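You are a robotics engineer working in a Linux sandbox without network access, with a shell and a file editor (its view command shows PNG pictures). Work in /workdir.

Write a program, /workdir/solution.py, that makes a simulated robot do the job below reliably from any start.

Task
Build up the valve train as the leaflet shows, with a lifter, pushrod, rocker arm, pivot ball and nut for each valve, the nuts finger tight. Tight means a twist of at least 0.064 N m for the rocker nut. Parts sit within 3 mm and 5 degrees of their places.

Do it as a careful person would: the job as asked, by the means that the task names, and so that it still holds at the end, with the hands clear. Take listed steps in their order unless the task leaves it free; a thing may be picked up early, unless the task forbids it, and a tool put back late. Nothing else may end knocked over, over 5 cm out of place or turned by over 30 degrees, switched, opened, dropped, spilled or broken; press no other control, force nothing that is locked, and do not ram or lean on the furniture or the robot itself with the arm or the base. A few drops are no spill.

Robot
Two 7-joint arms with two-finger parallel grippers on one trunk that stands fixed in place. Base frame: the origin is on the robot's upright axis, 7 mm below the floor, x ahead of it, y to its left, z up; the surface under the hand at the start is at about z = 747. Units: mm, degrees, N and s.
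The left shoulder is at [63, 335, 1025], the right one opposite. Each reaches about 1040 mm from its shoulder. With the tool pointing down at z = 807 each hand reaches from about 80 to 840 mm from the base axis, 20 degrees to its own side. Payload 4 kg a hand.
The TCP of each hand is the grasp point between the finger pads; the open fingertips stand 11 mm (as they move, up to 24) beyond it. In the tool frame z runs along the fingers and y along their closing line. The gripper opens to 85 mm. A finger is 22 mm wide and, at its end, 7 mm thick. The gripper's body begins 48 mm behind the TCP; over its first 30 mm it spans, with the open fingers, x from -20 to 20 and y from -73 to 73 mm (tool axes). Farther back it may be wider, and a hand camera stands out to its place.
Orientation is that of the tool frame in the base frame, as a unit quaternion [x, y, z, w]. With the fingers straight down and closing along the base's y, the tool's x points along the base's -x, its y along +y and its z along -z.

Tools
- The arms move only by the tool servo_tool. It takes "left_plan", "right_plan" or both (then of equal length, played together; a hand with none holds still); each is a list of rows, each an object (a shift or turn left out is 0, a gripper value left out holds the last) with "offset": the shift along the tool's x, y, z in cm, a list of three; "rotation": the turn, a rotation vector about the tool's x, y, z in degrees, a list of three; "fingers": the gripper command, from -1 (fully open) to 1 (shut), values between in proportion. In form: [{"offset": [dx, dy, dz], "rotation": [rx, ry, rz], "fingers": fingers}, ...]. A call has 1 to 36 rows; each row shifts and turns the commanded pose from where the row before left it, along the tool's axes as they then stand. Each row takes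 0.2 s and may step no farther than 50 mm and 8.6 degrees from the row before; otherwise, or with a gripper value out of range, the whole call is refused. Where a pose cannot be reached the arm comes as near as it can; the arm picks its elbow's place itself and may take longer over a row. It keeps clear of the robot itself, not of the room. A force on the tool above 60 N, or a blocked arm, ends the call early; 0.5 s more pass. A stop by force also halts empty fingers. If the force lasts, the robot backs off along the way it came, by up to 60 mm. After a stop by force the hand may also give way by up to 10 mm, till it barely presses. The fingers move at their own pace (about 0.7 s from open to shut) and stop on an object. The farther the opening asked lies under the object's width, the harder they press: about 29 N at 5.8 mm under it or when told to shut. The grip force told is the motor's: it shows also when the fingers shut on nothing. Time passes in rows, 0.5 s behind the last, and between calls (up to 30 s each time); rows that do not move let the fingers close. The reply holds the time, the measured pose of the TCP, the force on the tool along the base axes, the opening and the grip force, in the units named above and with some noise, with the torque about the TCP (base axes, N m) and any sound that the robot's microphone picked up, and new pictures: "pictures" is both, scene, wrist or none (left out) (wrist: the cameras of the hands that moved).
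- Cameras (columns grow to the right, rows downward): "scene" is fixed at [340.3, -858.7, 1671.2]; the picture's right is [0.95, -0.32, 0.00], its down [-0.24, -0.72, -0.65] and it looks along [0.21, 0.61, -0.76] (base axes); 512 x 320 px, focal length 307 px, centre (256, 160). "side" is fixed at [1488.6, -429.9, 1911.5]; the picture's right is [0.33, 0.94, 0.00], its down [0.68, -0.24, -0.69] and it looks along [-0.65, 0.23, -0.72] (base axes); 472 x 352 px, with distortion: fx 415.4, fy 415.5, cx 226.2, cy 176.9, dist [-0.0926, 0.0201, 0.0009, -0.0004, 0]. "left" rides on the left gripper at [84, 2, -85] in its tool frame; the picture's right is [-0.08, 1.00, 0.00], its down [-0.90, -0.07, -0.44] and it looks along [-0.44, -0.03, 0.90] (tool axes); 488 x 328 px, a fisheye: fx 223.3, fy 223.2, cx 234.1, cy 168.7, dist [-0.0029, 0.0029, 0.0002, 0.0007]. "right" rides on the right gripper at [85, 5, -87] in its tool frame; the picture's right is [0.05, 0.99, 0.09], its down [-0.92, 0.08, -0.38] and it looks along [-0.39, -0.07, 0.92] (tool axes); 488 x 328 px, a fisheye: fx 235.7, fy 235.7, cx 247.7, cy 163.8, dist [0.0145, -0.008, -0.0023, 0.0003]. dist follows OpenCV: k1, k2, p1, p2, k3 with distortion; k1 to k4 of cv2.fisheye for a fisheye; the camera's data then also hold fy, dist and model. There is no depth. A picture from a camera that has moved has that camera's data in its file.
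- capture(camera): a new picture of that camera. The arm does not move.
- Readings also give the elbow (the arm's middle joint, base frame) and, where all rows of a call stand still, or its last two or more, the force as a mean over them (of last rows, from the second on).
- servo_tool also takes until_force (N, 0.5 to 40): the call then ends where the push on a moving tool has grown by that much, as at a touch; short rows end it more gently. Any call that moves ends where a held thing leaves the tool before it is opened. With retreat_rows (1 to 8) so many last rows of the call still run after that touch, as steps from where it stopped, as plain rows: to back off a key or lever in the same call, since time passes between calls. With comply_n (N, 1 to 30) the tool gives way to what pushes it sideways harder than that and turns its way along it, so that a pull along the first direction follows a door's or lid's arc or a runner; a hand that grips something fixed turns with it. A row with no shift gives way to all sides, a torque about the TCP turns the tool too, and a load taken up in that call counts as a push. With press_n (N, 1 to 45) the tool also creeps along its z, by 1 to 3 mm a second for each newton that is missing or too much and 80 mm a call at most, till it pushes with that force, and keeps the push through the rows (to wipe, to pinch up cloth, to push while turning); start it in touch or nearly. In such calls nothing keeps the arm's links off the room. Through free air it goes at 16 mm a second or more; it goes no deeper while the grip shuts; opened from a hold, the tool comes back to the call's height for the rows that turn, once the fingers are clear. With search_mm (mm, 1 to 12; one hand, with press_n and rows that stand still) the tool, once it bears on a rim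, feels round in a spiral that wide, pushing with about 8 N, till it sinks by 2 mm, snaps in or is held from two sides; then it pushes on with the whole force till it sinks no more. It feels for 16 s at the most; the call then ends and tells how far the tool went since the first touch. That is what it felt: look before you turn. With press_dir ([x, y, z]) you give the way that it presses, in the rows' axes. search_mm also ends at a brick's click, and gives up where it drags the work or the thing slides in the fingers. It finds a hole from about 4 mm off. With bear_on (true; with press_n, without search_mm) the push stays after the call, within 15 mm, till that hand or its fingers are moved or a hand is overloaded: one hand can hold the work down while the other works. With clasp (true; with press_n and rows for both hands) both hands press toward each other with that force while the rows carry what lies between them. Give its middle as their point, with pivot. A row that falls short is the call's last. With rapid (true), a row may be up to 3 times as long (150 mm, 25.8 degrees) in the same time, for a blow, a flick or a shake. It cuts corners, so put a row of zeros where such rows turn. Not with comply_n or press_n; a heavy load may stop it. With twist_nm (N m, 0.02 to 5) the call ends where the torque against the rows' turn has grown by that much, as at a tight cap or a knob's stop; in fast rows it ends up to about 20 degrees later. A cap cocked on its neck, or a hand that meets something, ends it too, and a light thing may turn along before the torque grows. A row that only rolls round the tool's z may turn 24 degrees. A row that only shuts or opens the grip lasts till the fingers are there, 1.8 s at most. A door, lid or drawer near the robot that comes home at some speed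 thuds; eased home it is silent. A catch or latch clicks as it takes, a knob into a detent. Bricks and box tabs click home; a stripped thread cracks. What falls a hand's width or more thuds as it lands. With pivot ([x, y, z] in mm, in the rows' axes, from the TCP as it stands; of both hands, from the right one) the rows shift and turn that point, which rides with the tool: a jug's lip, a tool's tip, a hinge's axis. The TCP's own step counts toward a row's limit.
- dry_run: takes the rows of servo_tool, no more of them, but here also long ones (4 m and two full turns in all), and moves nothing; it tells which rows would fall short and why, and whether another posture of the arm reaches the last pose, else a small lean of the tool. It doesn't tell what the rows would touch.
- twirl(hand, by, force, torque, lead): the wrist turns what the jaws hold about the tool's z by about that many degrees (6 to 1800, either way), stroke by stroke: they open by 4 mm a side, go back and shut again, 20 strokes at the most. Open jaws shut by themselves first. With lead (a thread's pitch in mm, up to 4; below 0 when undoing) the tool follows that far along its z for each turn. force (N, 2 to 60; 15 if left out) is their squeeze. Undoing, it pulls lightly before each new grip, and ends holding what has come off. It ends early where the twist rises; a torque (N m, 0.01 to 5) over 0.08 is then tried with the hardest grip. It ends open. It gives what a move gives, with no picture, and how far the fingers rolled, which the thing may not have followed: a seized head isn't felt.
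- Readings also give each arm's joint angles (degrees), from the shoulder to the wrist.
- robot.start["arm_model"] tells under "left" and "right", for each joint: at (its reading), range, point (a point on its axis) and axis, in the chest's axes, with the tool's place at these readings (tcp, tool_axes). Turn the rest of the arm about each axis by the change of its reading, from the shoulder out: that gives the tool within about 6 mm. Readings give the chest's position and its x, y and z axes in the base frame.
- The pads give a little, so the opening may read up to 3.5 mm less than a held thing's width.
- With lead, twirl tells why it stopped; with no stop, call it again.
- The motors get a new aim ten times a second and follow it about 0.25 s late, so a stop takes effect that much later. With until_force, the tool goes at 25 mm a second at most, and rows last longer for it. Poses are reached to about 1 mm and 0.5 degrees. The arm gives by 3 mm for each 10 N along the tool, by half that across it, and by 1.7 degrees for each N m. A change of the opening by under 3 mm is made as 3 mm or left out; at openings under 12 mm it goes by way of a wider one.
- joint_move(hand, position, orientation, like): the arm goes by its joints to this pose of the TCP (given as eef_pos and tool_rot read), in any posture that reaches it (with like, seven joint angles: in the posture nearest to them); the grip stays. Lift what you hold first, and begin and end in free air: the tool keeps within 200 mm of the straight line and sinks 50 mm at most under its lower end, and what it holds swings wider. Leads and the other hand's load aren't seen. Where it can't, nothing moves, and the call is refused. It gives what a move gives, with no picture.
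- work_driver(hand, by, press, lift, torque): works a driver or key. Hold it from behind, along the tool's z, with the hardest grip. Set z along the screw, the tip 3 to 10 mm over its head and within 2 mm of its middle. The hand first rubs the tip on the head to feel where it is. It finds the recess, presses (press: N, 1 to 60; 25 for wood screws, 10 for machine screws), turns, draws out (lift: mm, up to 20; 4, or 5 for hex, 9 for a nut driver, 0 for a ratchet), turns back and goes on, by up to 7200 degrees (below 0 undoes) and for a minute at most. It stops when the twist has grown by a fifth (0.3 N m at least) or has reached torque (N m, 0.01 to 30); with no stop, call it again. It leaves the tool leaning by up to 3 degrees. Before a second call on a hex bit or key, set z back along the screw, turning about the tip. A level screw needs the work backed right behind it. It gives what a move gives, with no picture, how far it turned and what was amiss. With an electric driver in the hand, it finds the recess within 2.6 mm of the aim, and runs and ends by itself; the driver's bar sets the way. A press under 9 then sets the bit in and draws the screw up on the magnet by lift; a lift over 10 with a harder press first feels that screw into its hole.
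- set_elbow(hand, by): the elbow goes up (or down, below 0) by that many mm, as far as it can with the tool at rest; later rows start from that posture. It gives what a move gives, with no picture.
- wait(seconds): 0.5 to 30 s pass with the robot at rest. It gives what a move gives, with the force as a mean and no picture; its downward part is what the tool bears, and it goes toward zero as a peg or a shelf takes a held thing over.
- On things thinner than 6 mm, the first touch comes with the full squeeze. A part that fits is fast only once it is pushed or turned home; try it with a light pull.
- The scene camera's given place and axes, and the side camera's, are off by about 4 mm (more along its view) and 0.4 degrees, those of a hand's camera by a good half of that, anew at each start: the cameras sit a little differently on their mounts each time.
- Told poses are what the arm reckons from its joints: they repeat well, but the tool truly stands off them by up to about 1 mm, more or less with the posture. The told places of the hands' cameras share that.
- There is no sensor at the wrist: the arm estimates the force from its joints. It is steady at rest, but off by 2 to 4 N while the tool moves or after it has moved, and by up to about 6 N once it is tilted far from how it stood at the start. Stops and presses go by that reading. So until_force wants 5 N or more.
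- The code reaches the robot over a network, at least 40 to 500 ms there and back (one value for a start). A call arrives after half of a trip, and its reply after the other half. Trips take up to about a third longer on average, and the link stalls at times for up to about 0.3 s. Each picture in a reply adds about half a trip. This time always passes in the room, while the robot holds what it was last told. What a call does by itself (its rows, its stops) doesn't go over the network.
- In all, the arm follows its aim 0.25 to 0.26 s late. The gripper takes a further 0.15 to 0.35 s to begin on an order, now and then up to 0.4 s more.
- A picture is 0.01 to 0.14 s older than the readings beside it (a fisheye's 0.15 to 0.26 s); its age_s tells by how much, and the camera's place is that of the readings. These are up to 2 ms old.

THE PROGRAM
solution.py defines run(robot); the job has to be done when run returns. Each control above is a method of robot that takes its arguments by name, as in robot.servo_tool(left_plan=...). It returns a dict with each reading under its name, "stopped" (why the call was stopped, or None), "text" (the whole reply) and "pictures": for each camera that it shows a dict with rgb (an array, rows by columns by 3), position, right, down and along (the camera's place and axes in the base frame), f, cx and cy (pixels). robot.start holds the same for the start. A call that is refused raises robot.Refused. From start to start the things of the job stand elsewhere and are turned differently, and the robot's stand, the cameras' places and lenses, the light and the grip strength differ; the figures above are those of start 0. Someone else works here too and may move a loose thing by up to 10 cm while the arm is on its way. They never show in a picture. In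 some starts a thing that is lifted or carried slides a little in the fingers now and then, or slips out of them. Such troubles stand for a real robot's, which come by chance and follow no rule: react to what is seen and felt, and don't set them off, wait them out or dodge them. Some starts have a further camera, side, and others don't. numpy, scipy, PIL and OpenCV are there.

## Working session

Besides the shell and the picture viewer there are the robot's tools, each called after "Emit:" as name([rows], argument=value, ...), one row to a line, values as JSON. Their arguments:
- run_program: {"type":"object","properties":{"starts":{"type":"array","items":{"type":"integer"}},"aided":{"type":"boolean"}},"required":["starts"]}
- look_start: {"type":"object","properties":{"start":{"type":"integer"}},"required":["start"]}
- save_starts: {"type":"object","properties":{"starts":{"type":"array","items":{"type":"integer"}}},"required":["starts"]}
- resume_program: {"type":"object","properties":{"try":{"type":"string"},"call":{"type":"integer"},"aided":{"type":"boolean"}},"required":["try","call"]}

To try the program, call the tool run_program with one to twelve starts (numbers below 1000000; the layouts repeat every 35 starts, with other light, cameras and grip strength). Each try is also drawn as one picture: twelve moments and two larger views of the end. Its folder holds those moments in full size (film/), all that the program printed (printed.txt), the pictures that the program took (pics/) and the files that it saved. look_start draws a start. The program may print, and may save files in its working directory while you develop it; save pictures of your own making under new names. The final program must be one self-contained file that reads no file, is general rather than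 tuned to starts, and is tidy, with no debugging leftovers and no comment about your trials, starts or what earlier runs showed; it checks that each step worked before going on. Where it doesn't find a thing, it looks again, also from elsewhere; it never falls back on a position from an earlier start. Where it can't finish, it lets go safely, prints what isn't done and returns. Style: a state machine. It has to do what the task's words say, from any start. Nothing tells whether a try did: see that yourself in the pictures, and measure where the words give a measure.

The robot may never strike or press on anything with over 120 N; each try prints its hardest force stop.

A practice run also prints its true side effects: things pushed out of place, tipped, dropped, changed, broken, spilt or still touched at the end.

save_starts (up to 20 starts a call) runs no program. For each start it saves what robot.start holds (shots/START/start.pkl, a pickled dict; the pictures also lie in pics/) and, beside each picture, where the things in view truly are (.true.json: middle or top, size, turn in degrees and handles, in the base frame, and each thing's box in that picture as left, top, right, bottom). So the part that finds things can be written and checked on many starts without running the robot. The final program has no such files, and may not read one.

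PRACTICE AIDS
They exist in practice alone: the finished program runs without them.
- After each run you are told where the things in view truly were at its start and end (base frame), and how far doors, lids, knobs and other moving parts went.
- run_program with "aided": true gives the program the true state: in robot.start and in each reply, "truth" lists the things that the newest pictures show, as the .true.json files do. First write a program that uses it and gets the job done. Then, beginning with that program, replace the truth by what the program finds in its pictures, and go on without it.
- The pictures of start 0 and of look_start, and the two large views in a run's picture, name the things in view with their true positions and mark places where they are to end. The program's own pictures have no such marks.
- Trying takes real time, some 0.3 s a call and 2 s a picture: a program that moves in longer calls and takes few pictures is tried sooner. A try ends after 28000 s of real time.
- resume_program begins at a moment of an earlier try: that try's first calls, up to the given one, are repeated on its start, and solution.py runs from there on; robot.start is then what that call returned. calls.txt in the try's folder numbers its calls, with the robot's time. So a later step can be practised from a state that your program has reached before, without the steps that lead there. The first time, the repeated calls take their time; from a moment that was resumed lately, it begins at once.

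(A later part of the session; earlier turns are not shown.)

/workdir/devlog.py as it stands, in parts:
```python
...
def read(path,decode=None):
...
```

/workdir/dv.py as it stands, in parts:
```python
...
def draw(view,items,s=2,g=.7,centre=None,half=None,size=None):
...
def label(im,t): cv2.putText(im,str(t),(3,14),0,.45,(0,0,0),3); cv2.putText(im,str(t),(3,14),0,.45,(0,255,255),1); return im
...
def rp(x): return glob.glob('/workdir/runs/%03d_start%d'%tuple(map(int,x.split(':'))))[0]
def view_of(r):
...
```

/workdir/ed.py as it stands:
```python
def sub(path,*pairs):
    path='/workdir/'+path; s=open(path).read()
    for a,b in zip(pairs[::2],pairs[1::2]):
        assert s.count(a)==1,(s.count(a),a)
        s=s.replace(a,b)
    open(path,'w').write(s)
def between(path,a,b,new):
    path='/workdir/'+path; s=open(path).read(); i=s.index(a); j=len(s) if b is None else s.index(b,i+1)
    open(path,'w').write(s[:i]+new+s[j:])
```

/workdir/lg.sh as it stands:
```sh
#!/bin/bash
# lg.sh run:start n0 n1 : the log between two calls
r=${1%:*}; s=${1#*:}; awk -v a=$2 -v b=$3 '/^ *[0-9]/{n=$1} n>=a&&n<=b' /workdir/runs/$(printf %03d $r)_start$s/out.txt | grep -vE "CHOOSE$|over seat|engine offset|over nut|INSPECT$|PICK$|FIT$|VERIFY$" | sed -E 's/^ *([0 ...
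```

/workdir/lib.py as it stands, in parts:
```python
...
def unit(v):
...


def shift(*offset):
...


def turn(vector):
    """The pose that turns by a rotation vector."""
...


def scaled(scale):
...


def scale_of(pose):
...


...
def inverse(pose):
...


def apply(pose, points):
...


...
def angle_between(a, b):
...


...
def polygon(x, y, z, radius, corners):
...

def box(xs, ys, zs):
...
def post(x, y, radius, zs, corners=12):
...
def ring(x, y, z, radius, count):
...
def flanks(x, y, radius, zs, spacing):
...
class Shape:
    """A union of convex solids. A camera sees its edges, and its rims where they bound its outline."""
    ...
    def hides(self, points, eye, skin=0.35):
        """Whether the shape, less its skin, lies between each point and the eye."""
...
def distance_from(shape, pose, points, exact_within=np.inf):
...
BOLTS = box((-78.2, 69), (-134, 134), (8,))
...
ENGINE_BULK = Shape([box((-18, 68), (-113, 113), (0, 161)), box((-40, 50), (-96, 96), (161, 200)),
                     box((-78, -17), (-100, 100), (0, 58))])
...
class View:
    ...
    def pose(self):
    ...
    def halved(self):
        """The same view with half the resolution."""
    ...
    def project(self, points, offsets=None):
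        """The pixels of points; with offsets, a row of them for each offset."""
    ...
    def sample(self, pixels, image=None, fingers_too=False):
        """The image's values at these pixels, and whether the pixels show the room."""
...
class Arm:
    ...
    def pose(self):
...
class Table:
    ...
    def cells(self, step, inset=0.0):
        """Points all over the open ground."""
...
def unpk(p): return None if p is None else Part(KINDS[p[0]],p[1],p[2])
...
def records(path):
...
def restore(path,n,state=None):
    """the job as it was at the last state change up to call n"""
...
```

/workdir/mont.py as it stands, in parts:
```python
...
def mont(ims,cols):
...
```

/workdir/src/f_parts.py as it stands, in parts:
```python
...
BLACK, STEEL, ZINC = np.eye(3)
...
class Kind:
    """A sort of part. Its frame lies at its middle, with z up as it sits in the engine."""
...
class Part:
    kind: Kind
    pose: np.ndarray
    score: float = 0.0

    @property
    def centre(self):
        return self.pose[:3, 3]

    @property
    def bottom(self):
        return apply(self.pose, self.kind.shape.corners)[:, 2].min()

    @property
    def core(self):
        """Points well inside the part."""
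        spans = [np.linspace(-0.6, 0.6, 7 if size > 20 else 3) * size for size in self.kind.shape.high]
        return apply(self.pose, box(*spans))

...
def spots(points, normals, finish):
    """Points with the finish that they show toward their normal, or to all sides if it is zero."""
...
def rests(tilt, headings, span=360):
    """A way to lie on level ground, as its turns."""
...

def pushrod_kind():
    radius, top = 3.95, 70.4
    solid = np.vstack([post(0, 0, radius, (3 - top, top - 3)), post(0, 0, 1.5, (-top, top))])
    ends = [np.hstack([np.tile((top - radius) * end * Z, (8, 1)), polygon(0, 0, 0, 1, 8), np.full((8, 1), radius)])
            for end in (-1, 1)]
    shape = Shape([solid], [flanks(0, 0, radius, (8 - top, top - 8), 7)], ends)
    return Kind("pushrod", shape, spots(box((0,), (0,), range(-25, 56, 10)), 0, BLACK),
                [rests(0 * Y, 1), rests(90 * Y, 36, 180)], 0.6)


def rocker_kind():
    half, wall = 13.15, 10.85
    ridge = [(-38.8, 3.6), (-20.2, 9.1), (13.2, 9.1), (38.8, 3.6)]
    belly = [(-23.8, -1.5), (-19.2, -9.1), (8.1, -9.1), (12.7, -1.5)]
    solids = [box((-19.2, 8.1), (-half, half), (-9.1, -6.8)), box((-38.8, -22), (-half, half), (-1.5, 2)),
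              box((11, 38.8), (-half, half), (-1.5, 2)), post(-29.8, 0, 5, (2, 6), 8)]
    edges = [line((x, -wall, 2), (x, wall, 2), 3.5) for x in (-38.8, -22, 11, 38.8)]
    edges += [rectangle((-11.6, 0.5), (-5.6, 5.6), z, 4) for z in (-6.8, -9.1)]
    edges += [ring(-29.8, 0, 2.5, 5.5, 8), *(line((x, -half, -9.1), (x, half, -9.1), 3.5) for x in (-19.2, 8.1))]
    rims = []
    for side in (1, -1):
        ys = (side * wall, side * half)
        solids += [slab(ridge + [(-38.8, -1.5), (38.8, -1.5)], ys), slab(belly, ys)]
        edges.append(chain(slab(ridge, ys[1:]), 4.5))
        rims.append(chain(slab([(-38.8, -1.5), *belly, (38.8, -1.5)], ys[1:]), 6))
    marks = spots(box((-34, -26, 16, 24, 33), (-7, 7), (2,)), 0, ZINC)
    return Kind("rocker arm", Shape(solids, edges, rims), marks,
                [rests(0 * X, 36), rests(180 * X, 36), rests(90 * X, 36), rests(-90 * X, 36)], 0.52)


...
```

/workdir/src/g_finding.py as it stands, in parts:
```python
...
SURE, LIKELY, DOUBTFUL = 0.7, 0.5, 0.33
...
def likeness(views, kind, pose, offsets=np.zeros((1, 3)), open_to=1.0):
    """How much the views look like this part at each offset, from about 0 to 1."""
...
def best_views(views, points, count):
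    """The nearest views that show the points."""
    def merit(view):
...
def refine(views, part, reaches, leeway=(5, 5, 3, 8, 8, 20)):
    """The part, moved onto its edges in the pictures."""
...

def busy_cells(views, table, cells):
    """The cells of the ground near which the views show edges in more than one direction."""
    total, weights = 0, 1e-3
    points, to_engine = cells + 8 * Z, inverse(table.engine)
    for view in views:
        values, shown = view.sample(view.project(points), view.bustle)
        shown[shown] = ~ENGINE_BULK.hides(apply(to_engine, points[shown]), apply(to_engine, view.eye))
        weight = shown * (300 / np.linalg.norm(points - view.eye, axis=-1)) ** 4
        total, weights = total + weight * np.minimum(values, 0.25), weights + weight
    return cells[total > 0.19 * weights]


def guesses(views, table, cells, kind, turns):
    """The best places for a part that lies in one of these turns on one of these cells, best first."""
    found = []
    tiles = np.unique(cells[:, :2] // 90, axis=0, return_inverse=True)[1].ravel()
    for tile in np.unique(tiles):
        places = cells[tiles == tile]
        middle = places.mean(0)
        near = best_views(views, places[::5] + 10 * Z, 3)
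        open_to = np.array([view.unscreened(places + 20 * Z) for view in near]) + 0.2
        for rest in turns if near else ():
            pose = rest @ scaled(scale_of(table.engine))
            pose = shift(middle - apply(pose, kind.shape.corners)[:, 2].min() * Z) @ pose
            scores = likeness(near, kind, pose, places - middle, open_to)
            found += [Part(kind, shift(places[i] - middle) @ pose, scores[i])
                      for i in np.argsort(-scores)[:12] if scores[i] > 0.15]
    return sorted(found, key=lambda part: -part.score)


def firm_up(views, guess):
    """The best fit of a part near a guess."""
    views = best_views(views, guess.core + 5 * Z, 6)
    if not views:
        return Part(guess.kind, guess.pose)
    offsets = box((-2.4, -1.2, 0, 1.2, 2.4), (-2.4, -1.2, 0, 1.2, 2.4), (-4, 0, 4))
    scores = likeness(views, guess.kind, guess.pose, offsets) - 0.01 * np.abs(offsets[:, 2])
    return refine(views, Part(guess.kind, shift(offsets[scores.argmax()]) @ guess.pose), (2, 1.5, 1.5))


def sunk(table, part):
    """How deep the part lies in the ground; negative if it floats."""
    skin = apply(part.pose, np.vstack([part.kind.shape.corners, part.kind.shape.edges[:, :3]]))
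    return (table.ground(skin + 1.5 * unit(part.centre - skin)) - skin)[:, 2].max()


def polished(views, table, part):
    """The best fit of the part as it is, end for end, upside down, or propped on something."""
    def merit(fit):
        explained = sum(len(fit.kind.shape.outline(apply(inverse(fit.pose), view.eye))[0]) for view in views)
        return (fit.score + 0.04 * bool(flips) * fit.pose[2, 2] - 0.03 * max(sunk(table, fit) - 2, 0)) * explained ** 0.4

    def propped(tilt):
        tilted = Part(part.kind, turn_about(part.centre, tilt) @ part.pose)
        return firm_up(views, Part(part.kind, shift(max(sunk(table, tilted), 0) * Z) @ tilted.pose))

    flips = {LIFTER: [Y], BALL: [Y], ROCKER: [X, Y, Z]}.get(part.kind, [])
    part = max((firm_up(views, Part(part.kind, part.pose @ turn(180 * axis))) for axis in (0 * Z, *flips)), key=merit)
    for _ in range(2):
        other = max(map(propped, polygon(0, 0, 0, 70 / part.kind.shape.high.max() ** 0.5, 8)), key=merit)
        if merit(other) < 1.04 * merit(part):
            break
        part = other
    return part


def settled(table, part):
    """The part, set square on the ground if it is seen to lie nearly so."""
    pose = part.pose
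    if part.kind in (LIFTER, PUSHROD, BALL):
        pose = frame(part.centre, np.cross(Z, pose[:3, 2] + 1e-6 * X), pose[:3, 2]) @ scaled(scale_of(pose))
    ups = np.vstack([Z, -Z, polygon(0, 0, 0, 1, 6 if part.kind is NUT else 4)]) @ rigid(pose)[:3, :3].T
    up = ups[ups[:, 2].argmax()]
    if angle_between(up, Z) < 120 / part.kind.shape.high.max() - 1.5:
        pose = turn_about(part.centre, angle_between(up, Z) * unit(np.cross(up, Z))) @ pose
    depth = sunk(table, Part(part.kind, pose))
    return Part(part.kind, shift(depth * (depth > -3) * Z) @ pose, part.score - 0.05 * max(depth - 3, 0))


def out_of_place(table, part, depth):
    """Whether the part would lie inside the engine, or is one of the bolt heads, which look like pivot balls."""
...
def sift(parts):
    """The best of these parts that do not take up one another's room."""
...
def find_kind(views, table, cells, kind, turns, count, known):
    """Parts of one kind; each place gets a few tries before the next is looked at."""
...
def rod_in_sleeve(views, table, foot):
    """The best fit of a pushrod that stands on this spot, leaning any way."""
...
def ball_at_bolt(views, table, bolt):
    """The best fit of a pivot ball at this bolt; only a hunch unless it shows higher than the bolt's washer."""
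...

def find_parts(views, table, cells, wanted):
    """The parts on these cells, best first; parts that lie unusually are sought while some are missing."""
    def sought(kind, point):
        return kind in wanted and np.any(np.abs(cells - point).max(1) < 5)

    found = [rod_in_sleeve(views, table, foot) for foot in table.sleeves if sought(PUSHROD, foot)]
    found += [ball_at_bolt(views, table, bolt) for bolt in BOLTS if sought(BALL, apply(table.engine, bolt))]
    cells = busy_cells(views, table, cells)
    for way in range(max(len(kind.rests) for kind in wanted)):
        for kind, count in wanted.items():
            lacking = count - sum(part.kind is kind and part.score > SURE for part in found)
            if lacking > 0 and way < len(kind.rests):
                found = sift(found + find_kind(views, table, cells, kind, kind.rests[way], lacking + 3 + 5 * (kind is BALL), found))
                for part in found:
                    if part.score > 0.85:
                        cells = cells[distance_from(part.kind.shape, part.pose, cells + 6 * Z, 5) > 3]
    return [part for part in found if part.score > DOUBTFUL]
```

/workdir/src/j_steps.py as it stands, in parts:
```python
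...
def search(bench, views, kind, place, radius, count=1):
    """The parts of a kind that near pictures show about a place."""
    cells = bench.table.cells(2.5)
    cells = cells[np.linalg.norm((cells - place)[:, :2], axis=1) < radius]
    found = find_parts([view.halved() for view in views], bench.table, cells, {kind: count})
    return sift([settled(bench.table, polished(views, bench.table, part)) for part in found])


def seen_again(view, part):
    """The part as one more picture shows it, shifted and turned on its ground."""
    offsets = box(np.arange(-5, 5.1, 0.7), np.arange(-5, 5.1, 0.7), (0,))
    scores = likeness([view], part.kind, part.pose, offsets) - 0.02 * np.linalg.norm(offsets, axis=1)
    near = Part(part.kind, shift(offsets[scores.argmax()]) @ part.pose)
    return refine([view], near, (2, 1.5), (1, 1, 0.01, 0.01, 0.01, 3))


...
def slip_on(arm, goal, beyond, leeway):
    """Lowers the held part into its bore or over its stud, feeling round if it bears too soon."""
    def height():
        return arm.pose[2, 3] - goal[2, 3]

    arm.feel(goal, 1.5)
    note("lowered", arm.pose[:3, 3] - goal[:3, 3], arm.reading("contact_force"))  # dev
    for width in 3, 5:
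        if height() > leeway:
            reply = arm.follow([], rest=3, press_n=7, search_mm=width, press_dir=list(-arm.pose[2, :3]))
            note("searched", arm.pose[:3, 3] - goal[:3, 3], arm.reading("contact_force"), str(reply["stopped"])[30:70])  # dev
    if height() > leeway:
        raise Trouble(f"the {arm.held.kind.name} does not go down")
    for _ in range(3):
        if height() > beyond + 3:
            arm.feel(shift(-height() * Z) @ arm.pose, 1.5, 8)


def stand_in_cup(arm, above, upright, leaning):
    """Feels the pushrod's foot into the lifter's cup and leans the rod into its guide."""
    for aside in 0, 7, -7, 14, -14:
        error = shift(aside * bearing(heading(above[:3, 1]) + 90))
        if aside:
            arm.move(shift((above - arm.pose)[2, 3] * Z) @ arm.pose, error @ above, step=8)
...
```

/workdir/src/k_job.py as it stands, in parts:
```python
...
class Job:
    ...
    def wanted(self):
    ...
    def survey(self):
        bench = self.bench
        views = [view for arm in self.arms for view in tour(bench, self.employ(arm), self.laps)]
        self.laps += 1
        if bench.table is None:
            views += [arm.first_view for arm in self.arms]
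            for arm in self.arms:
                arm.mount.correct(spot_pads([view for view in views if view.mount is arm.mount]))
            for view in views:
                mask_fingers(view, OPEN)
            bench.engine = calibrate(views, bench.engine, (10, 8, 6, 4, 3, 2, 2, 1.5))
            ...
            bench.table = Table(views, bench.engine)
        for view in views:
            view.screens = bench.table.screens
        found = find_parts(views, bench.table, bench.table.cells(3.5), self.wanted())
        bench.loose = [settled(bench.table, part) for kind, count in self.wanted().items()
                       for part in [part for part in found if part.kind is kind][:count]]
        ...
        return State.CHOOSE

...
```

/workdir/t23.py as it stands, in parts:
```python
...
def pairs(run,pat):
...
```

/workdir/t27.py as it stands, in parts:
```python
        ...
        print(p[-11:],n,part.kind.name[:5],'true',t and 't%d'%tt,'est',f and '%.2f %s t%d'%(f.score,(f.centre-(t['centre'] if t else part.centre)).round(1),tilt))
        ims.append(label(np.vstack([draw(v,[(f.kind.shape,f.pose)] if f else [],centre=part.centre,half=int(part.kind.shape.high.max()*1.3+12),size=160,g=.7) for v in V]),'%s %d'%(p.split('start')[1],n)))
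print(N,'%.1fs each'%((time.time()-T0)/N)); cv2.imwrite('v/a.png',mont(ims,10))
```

View /workdir/v/a.png

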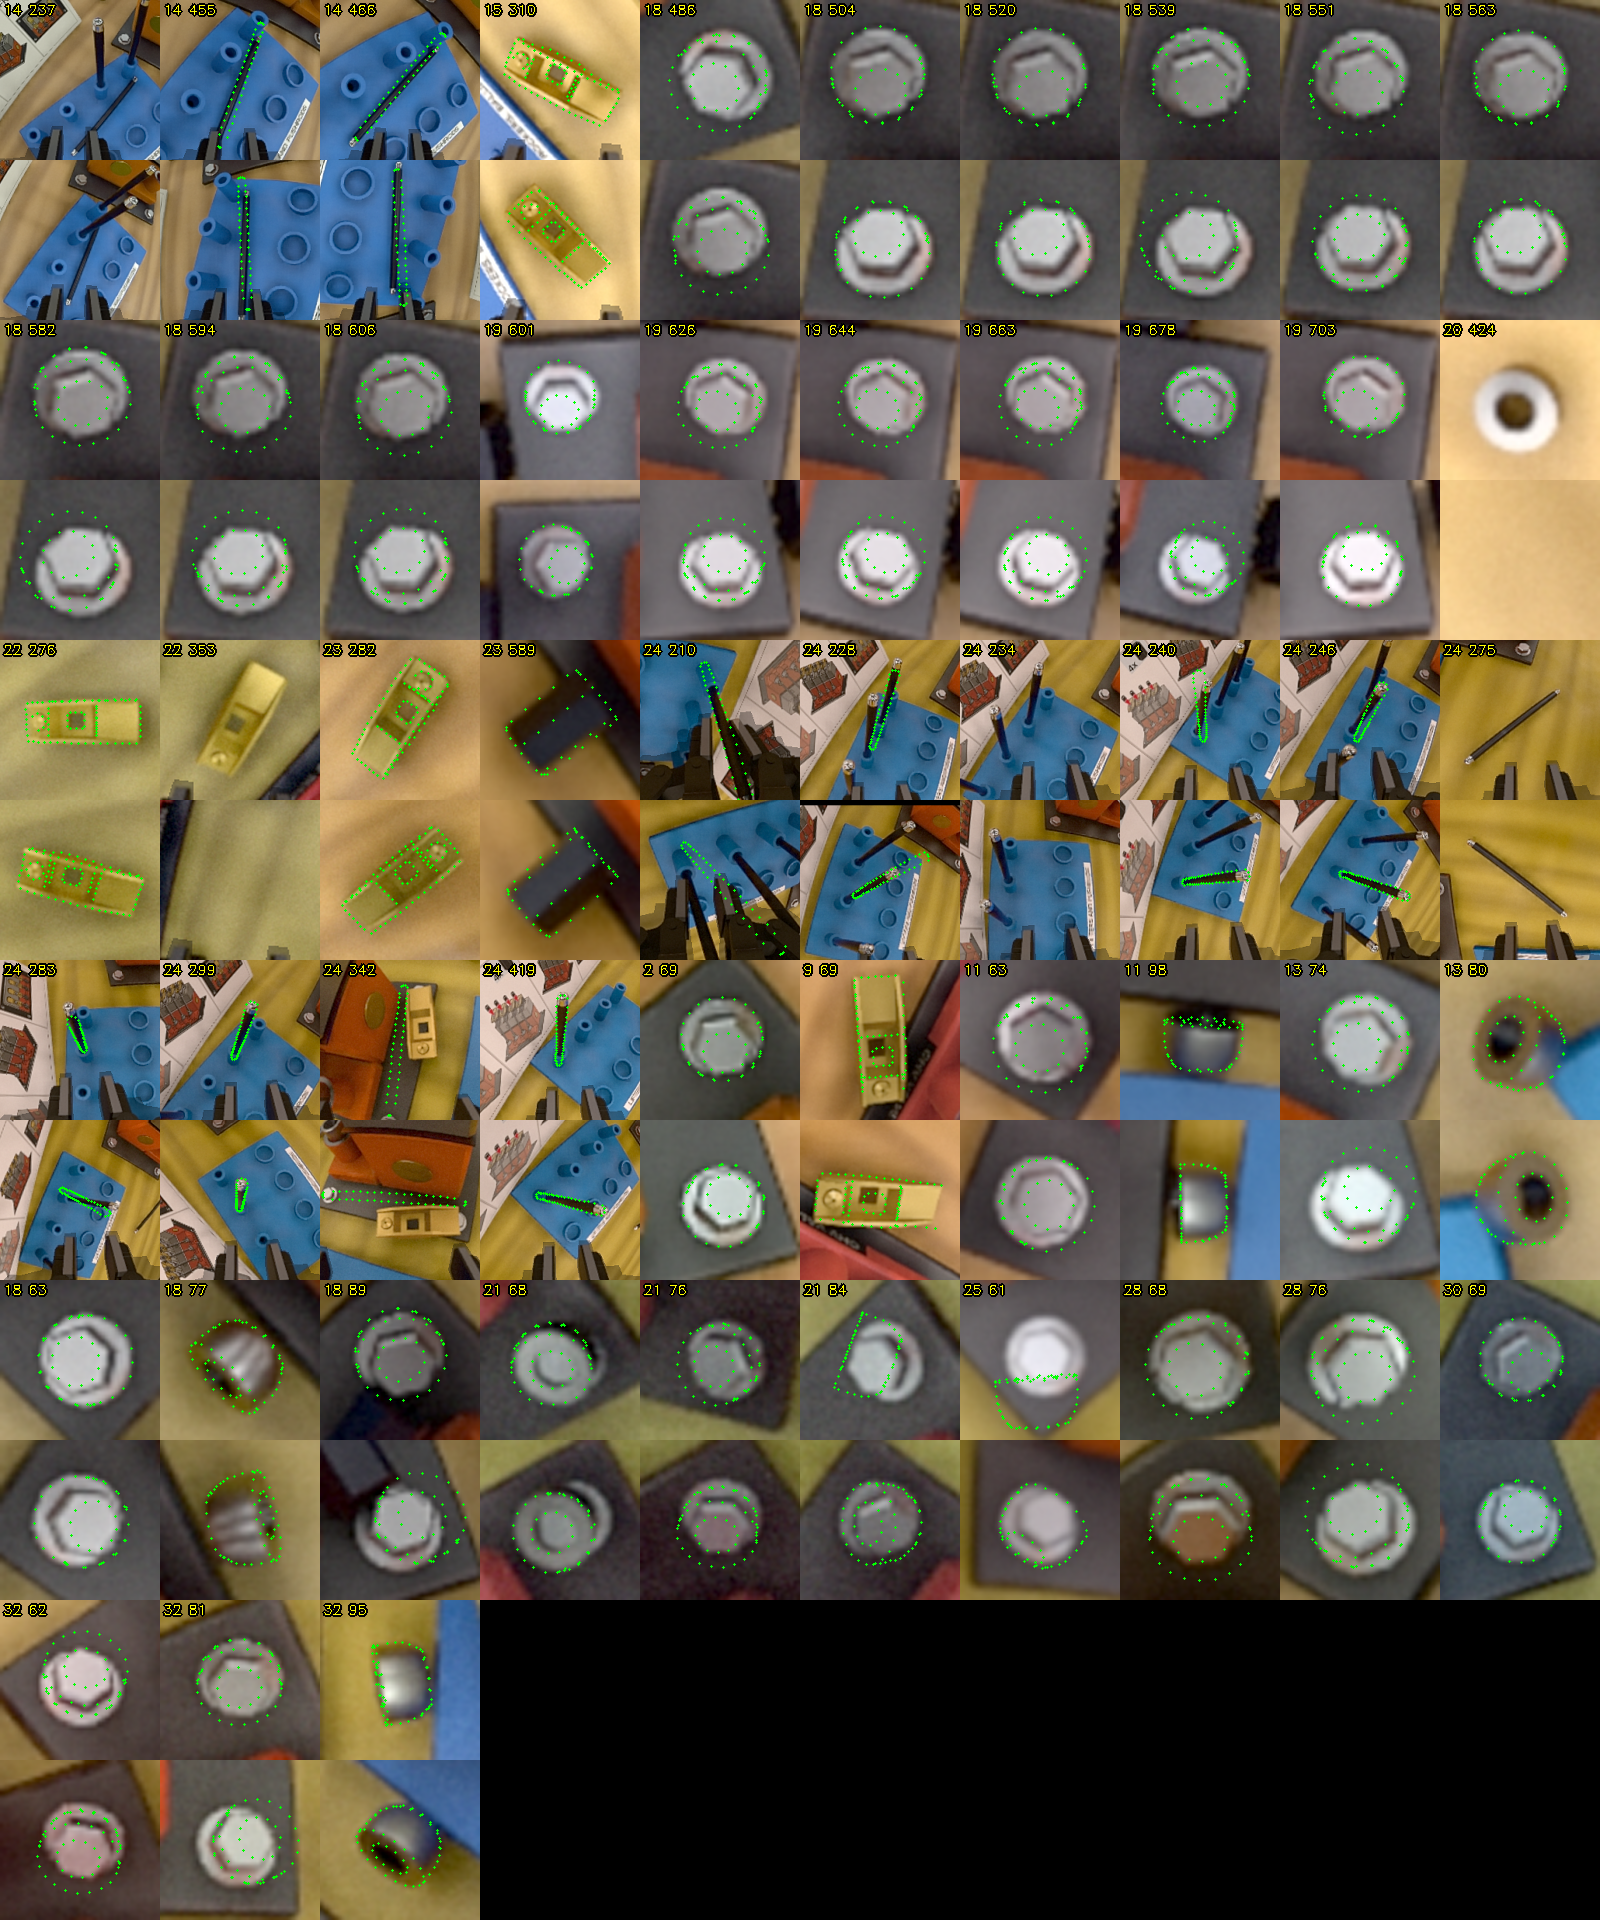

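```bash
cd /workdir && cat > t28.py <<'EOF'
from t23 import *
ims=[]
for p,n,V,part in pairs(18,'pushrod'):
    if (p[-2:],n) in [('14',466),('24',275)]:
        T=[t for e in devlog.read(p+'/log.pkl',0)[n:n+1] for t in e[2]['truth'] if 'pushrod' in t['name'] and t.get('tilt',0)>45]; t=T[0]; print({k:v for k,v in t.items() if k!='box'})
        s=scale_of(part.pose)
        c=[Part(PUSHROD,shift(t['centre'])@turn(a*Z)@turn(90*Y)@scaled(s)) for a in np.arange(0,180,.5)]
        b=max(c,key=lambda q:likeness(V,PUSHROD,q.pose)[0]); print(s,likeness(V,PUSHROD,b.pose))
        for v in V:
            for e in(-1,1): ims.append(draw(v,[(np.array([(0,6,e*z) for z in(50,55,60,65,70.4)]),b.pose)],centre=apply(b.pose,e*60*Z),half=22,size=190,g=.7))
cv2.imwrite('v/a.png',mont(ims,8))
EOF
python t28.py; ./lg.sh 18:14 205 262; ./lg.sh 18:14 450 480
```

```text
{'name': 'pushrod', 'centre': [654.0, 163.0, 754.0], 'size': [9.0, 8.0, 151.0], 'yaw': -2.0, 'tilt': 90, 'foot_top_z': [749.0, 759.0]}
1.0733606024507254 [1.06]
{'name': 'pushrod', 'centre': [403.0, 32.0, 743.0], 'size': [8.0, 7.0, 136.0], 'yaw': 150.0, 'tilt': 90, 'foot_top_z': [738.0, 748.0]}
0.9650555200118459 [0.91]
210 inspect pushrod [694.5 194. 825. ] [(([-0.2, -0.3, -0. ]), 0.91)]
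210 plan l c5 p-20 r-1 w8 o15 v3
215 hover [ 0.9 -1.3 -0. ] 0.90
217 touch 127.7 0.0
219 gap 8.4 of 8.5 [-4.2 -0.9 1.4]
225 in hand [0. 0.] 0.5 1.04
227 foot True [ 1.7 0.2 -0.8] [-2.3 -0.3 -1.1]
231 seated 0.96 [-0.3 0.1 -0.3] [-0.4 -0.3 0.5]
237 inspect pushrod [690.7 164.2 825. ] []
237 wide [(([668.2, 88.9, 825. ]), 1.13), (([681.5, 141.5, 825. ]), 1.09), (([653.2, 153.6, 753.6]), 0.79), (([671.1, 79.7, 824.9]), 0.66), (([662.7, 
242 inspect pushrod [653.2 153.6 753.6] [(([22.5, -7. , 71.3]), 0.46), (([2.7, 8. , 1.1]), 0.37)]
242 wide [(([681.7, 142. , 825. ]), 1.31), (([666.7, 91.9, 825. ]), 0.94), (([652.3, 228.4, 755.5]), 0.45), (([572.8, 204.5, 754.5]), 0.41), (([694.7,
247 inspect pushrod [681.7 142. 825. ] [(([-0.3, -0.3, 0. ]), 0.94)]
247 plan l c5 p-25 r1 w8 o15 v2
252 hover [ 0.8 -0.2 0. ] 1.16
254 touch 127.2 0.0
256 gap 8.4 of 8.5 [-0.1 -1. 0.5]
262 in hand [0. 0.] 0.0 1.02
450 inspect pushrod [691.4 197.8 824.7] []
450 wide [(([653.3, 152.6, 753.6]), 0.76)]
455 inspect pushrod [653.3 152.6 753.6] [(([ 2.1, -0.1, 7.7]), 0.52)]
455 wide [(([696.3, 200.1, 824.7]), 0.51), (([571.3, 205.1, 754.8]), 0.4), (([651.4, 227.8, 757.7]), 0.37), (([654.4, 144. , 756.5]), 0.33)]
460 inspect pushrod [703.5 242. 824.5] []
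460 wide [(([653.1, 151.4, 753.6]), 0.8)]
466 inspect pushrod [653.1 151.4 753.6] [(([5.4, 1.7, 1.2]), 0.46)]
466 wide [(([647.6, 45. , 750.5]), 0.48), (([658.8, 153.3, 754.8]), 0.45), (([570.9, 202.5, 756. ]), 0.41), (([696.8, 198.2, 824.6]), 0.3), (([634. , 
476 inspect pushrod [1006.9 -510.3 815. ] []
476 wide [(([1068.7, -541. , 750.3]), 0.26)]
476 FINISH
Not done: 1 x pushrod
Not done: 4 x rocker arm
Not done: 4 x pivot ball
Not done: 4 x nut
```

View /workdir/v/a.png

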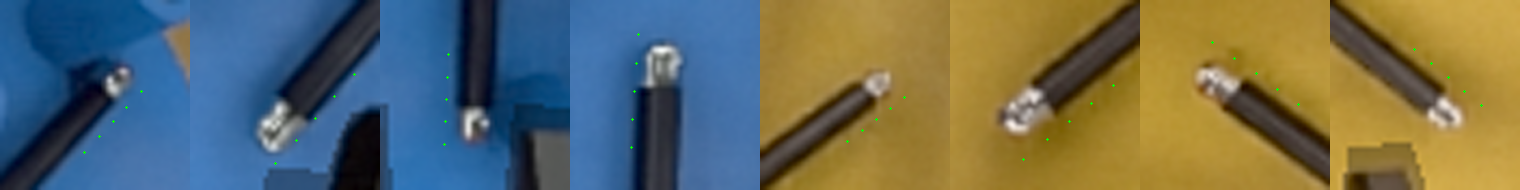

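```bash
cd /workdir && cat > t28.py <<'EOF'
from t23 import *
ims=[]
for x in ('18:14','18:15','18:20'):
    R=[r for r in records(rp(x)) if 'pic' in r and r['part'][0]==1]
    for tag,e,k in (('inspect',1,3),('seated',1,3),('over seat',-1,2)):
        for r in [r for r in R if r['tag']==tag][:k]:
            v=view_of(r); b=unpk(r['part']); c=apply(b.pose,e*62*Z); side=apply(inverse(b.pose),c+7*unit(np.cross(b.pose[:3,2],v.eye-c)))*(1,1,0)
            ims.append(label(draw(v,[(np.array([side+(0,0,e*z) for z in(50,55,60,65,70.4)]),b.pose)],centre=c,half=int(20*230/np.linalg.norm(v.eye-c)),size=170,g=.7),tag))
cv2.imwrite('v/a.png',mont(ims,8))
EOF
python t28.py; ls v | head -40
```

```text
a.png
b.png
c.png
m0.png
m1.png
m2.png
m3.png
m4.png
m5.png
```

View /workdir/v/a.png

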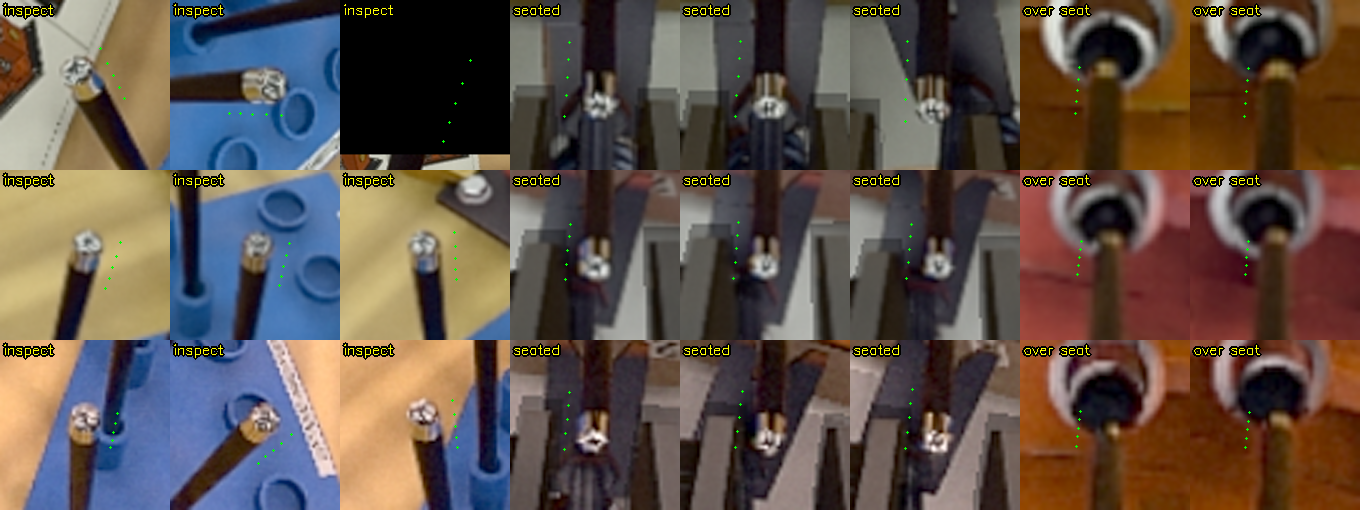

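```bash
cd /workdir && python - <<'EOF'
from ed import *
between('src/f_parts.py','def pushrod_kind','def rocker_kind','''def pushrod_kind():
    """A black tube with a small ball at its foot, and a collar and a larger ball at its head."""
    radius, top, tube = 3.95, 70.4, (-64.5, 59.3)
    solid = np.vstack([post(0, 0, radius, (tube[0], top - 3)), post(0, 0, 1.5, (-top, top))])
    ends = [np.hstack([np.tile((top - size) * end * Z, (8, 1)), polygon(0, 0, 0, 1, 8), np.full((8, 1), size)])
            for end, size in ((-1, 3.2), (1, radius))]
    shape = Shape([solid], [flanks(0, 0, radius, tube, 7), *(ring(0, 0, z, radius, 10) for z in tube)], ends)
    marks = [spots(box((0,), (0,), range(-25, 56, 10)), 0, BLACK), spots(box((0,), (0,), (-62, -62)), 0, BLACK)]
    return Kind("pushrod", shape, marks[0],
                [rests(90 * Y, 45, 180), *(rests(tilt * Y, count) for tilt, count in ((78, 72), (62, 60), (45, 48), (28, 36)))], 0.6)


''')
between('src/g_finding.py','def busy_cells','def guesses','''def marked_cells(views, table, cells, height, images):
    """The cells over which, at this height, most of the nearer views show a mark in their images."""
    total, weights = 0, 1e-3
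    points, to_engine = cells + height * Z, inverse(table.engine)
    for view, image in zip(views, images):
        values, shown = view.sample(view.project(points), image)
        shown[shown] = ~ENGINE_BULK.hides(apply(to_engine, points[shown]), apply(to_engine, view.eye))
        weight = shown * (300 / np.linalg.norm(points - view.eye, axis=-1)) ** 4
        total, weights = total + weight * np.minimum(values, 1), weights + weight
    return cells[total > 0.76 * weights]


def promising(views, table, cells, kind, rest):
    """The cells over which edges of unlike direction meet or, for the middle of a pushrod, something black shows."""
    if kind is not PUSHROD:
        return marked_cells(views, table, cells, 8, [4 * view.bustle for view in views])
    images = [cv2.dilate(1.5 * view.finishes @ BLACK, np.ones((5, 5))) for view in views]
    return marked_cells(views, table, cells, -Part(kind, rest).bottom, images)


''')
between('src/g_finding.py','def firm_up','def sunk','''def firm_up(views, guess):
    """The best fit of a part near a guess."""
    def best_among(part, offsets, costs):
        scores = likeness(views, part.kind, part.pose, offsets) - costs
        return refine(views, Part(part.kind, shift(offsets[scores.argmax()]) @ part.pose), (2, 1.5, 1.5))

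    views = best_views(views, guess.core + 5 * Z, 6)
    if not views:
        return Part(guess.kind, guess.pose)
    around = box((-2.4, -1.2, 0, 1.2, 2.4), (-2.4, -1.2, 0, 1.2, 2.4), (-4, 0, 4))
    part = best_among(guess, around, 0.01 * np.abs(around[:, 2]))
    if part.kind is PUSHROD and not part.upright:
        part = best_among(part, np.arange(-25, 25)[:, None] * part.pose[:3, 2], 0)
    return part


''')
sub('src/g_finding.py','{LIFTER: [Y], BALL: [Y], ROCKER: [X, Y, Z]}.get(part.kind, [])','{NUT: [], ROCKER: [X, Y, Z]}.get(part.kind, [Y])')
between('src/g_finding.py','    part = max((firm_up(views, Part(part.kind, part.pose @ turn(180','def settled','''    for _ in range(3):
        part = max((firm_up(views, Part(part.kind, part.pose @ turn(180 * axis))) for axis in (0 * Z, *flips)), key=merit)
        other = max(map(propped, polygon(0, 0, 0, 70 / part.kind.shape.high.max() ** 0.5, 8)), key=merit)
        if merit(other) < 1.05 * merit(part):
            break
        part = other
    return part


''')
between('src/g_finding.py','def find_parts',None,'''def find_in_fixtures(views, table, cells, wanted):
    """The pushrods that stand in sleeves and the pivot balls that lie at bolts, on these cells."""
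    def sought(kind, point):
        return kind in wanted and np.any(np.abs(cells - point).max(1) < 5)

    found = [rod_in_sleeve(views, table, foot) for foot in table.sleeves if sought(PUSHROD, foot)]
    found += [ball_at_bolt(views, table, bolt) for bolt in BOLTS if sought(BALL, apply(table.engine, bolt))]
    return [part for part in found if part.score > DOUBTFUL]


def find_lying(views, table, cells, wanted, known):
    """The other parts on these cells, best first; parts that lie unusually are sought while some are missing."""
    found = list(known)
    for way in range(max(len(kind.rests) for kind in wanted)):
        for kind, count in wanted.items():
            lacking = count - sum(part.kind is kind and part.score > SURE for part in found)
            if lacking > 0 and way < len(kind.rests):
                places = promising(views, table, cells, kind, kind.rests[way][0])
                for part in found:
                    if part.score > 0.85:
                        places = places[distance_from(part.kind.shape, part.pose, places + 6 * Z, 5) > 3]
                found = sift(found + find_kind(views, table, places, kind, kind.rests[way], lacking + 4, found))
    return [part for part in found if part.score > DOUBTFUL and part not in known]
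''')
sub('src/f_parts.py','''    @property
    def bottom(self):''','''    @property
    def upright(self):
        return angle_between(self.pose[:3, 2], Z) < 20

    @property
    def bottom(self):''')
between('src/j_steps.py','    found = find_parts([view.halved()','def seen_again','''    fixed = find_in_fixtures(views, bench.table, cells, [kind])
    lying = find_lying([view.halved() for view in views], bench.table, cells, {kind: count}, fixed)
    lying = [polished(views, bench.table, part) for part in lying]
    return sift(settled(bench.table, part) for part in fixed + [p for p in lying if not out_of_place(bench.table, p, 2)])


''')
sub('src/k_job.py','''        found = find_parts(views, bench.table, bench.table.cells(3.5), self.wanted())
''','''        cells = bench.table.cells(3.5)
        found = find_in_fixtures(views, bench.table, cells, self.wanted())
        found = sift(found + find_lying(views, bench.table, cells, self.wanted(), found))
''')
EOF
python t27.py 18,19 . | grep -v start24
```

```text
018_start14 164 pushr true t1 est 0.61 [-0.6  0.4 -1.1] t3
018_start14 183 pushr true t2 est 0.87 [-2.6 -2.2 -0.4] t6
018_start14 237 pushr true t1 est 0.47 [ -7.6  10.3 -11.3] t31
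018_start14 247 pushr true t1 est 0.71 [-0.1 -0.6 -1. ] t2
018_start14 274 pushr true t1 est 0.76 [ 0.2 -0.6 -1. ] t1
018_start15 227 pushr true t1 est 0.67 [-0.2 -0.7  0. ] t1
018_start15 310 rocke true t0 est 1.15 [1.4 2.3 0.8] t4
018_start18 262 pushr true t1 est 0.76 [-0.  -0.5 -0.6] t1
018_start18 479 pivot true t90 est 0.79 [-0.4  0.4  0.1] t89
018_start19 166 pushr true t1 est 0.75 [-0.8 -0.  -0.3] t1
018_start20 424 pivot true t0 est None
018_start22 166 pushr true t1 est 0.78 [-0.1  0.9 -1. ] t1
018_start22 193 pushr true t1 est 0.65 [ 0.3  0.5 -1. ] t1
018_start22 221 pushr true t1 est 0.69 [ 0.2  0.3 -1. ] t1
018_start22 247 pushr true t1 est 0.72 [ 0.8  0.4 -1. ] t1
018_start22 353 rocke true t0 est None
018_start23 589 nut true None est 1.01 [-0.3 -0.2  1.1] t65
018_start23 822 nut true None est 0.46 [ 1.  -2.4  3.8] t86
018_start23 829 nut true None est 0.45 [0.6 0.4 1.7] t13
019_start11 98 pivot true t57 est 0.66 [-0.1 -1.   0.4] t65
019_start13 80 pivot true t57 est 0.67 [0.3 0.9 0.7] t59
019_start18 77 pivot true t90 est 0.72 [-0.4  0.1  0. ] t89
019_start21 68 pivot true t0 est 0.79 [ 0.5 -1.3 -0.8] t0
019_start25 71 pivot true t0 est 0.80 [ 0.6 -0.8 -0.5] t0
019_start32 70 rocke true t20 est 1.14 [-0.4  0.6  1.5] t8
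019_start32 95 pivot true t57 est 0.69 [-0.1 -0.4  0.1] t60
217 0.3s each
```

```bash
cd /workdir && sed -i 's/size=160,g=.7/size=int(os.environ.get("S",160)),g=.7/; s/mont(ims,10)/mont(ims[:int(os.environ.get("N",30))],1600\/\/int(os.environ.get("S",160)))/' t27.py && S=320 N=5 python t27.py 18 pushrod >/dev/null
```

```text
(no output)
```

View /workdir/v/a.png

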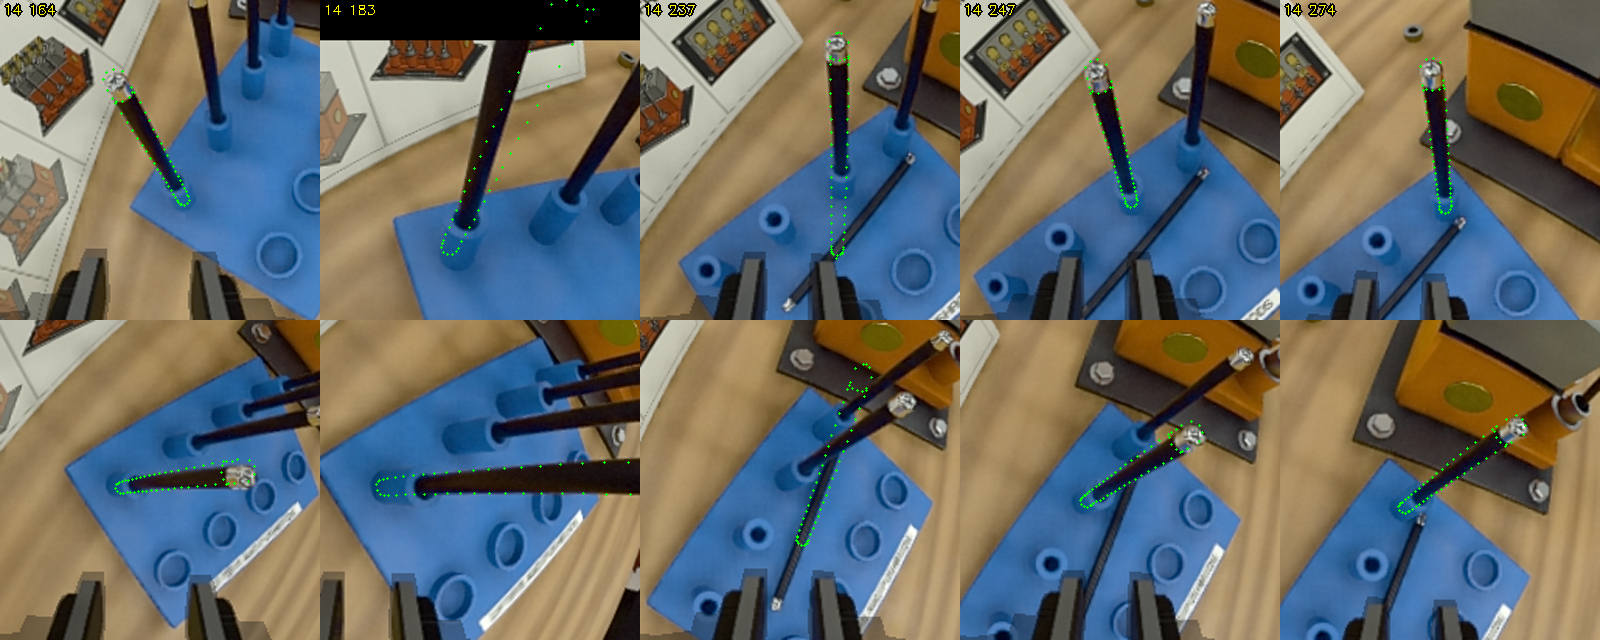

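```bash
cd /workdir && python - <<'EOF'
from ed import *
between('src/g_finding.py','def rod_in_sleeve','def ball_at_bolt','''def rod_in_sleeve(views, table, foot):
    """The best fit of a pushrod that stands on this spot, leaning any way."""
    def leaning(lean):
        pose = shift(foot) @ turn(lean) @ scaled(scale_of(table.engine)) @ shift(PUSHROD.shape.high * Z)
        return refine(views, Part(PUSHROD, pose), (4, 3, 2), (1, 1, 0.01, 2, 2, 0.01))

    views = best_views(views, foot + box((0,), (0,), (50, 90, 130)), 5) or views
    leans = np.vstack([0 * Z, *(polygon(0, 0, 0, 2.5 * step, 6 * step) for step in (1, 2, 3))])
    return refine(views, max(map(leaning, leans), key=lambda part: part.score), (2, 1.5), (2, 2, 0.01, 3, 3, 0.01))


''')
EOF
S=320 N=5 python t27.py 16,17,18 pushrod
```

```text
Traceback (most recent call last):
  File "/workdir/t27.py", line 11, in <module>
    if p not in cache: cache[p]=restore(p,n)[0].bench,truths(p)
                                ~~~~~~~^^^^^
  File "/workdir/lib.py", line 2148, in restore
    t=next(r for r in R if r['tag']=='table'); s=[r for r in R if r['tag']=='state' and r['n']<=n and state in(None,r['state'])][-1]
StopIteration
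```

```bash
cd /workdir && S=320 N=5 python t27.py 18 pushrod
```

```text
018_start14 164 pushr true t1 est 0.75 [-0.4  0.2 -1. ] t1
018_start14 183 pushr true t2 est 0.82 [-3.9 -3.5 -0.3] t5
018_start14 210 pushr true t1 est 0.72 [-0.7 -0.3 -1. ] t1
018_start14 237 pushr true t1 est 0.47 [ -7.6  10.3 -11.3] t31
018_start14 247 pushr true t1 est 0.63 [-0.6 -0.3 -1. ] t1
018_start14 274 pushr true t1 est 0.73 [ 0.2 -0.5 -1. ] t1
018_start15 227 pushr true t1 est 0.70 [-0.3 -0.7  0. ] t1
018_start19 166 pushr true t1 est 0.79 [-0.8  0.  -0.3] t1
018_start20 257 pushr true t1 est 0.73 [0.4 0.8 0.1] t0
018_start22 166 pushr true t1 est 0.78 [ 0.1  0.4 -1. ] t1
018_start22 193 pushr true t1 est 0.60 [-0.2  0.6 -1. ] t1
018_start22 221 pushr true t1 est 0.63 [-0.1  0.2 -1. ] t1
018_start22 247 pushr true t1 est 0.69 [ 0.4  0.9 -1. ] t1
018_start23 223 pushr true t1 est 0.78 [-0.4 -0.6 -0.4] t1
018_start24 166 pushr true t1 est 0.57 [ 0.3 -0.4 -0.4] t1
018_start24 191 pushr true t1 est 0.65 [ 0.4 -0.  -0.4] t1
018_start24 210 pushr true t8 est 1.19 [ -3.2 -53.2  36.8] t21
018_start24 224 pushr true t3 est 0.57 [ -9.3 -14.4  19.6] t20
018_start24 228 pushr true t3 est 0.42 [ 4.7 32.7 -0.9] t8
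018_start24 234 pushr true t3 est None
018_start24 240 pushr true t3 est None
018_start24 246 pushr true t3 est 0.38 [ 1.  -8.3 -0.7] t6
018_start24 275 pushr true t90 est 0.55 [1.4 1.5 0.2] t89
018_start24 283 pushr true t3 est None
018_start24 299 pushr true t3 est None
018_start24 335 pushr true None est 0.71 [-11.2  27.8  27.3] t61
018_start24 419 pushr true t3 est None
018_start24 455 pushr true None est 0.53 [-11.8   0.4  19.2] t69
018_start24 529 pushr true None est 0.54 [ 0.4 17.9  7.5] t82
57 0.6s each
```

```bash
cd /workdir && cat > t28.py <<'EOF'
from t23 import *
ims=[]
for p,n,V,part in pairs(18,'pushrod'):
    if (p[-2:],n) in [('14',466),('24',275),('22',193),('24',166),('14',247),('22',221)]:
        b=restore(p,n)[0].bench
        for v in V: v.screens=b.table.screens
        f=search(b,V,PUSHROD,part.centre,20)[0]; print(f.score)
        for v in V:
            for e in(-1,1)[int(f.upright):]:
                c=apply(f.pose,e*62*Z); ims.append(draw(v,[(PUSHROD.shape,f.pose)],centre=c,half=int(15*230/np.linalg.norm(v.eye-c)),size=190,g=.7))
cv2.imwrite('v/a.png',mont(ims,8))
EOF
python t28.py
```

```text
0.6291980243376548
0.8390073121338075
0.5973760494403284
0.6300848609421826
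0.5656094436630753
0.5511731748773985
```

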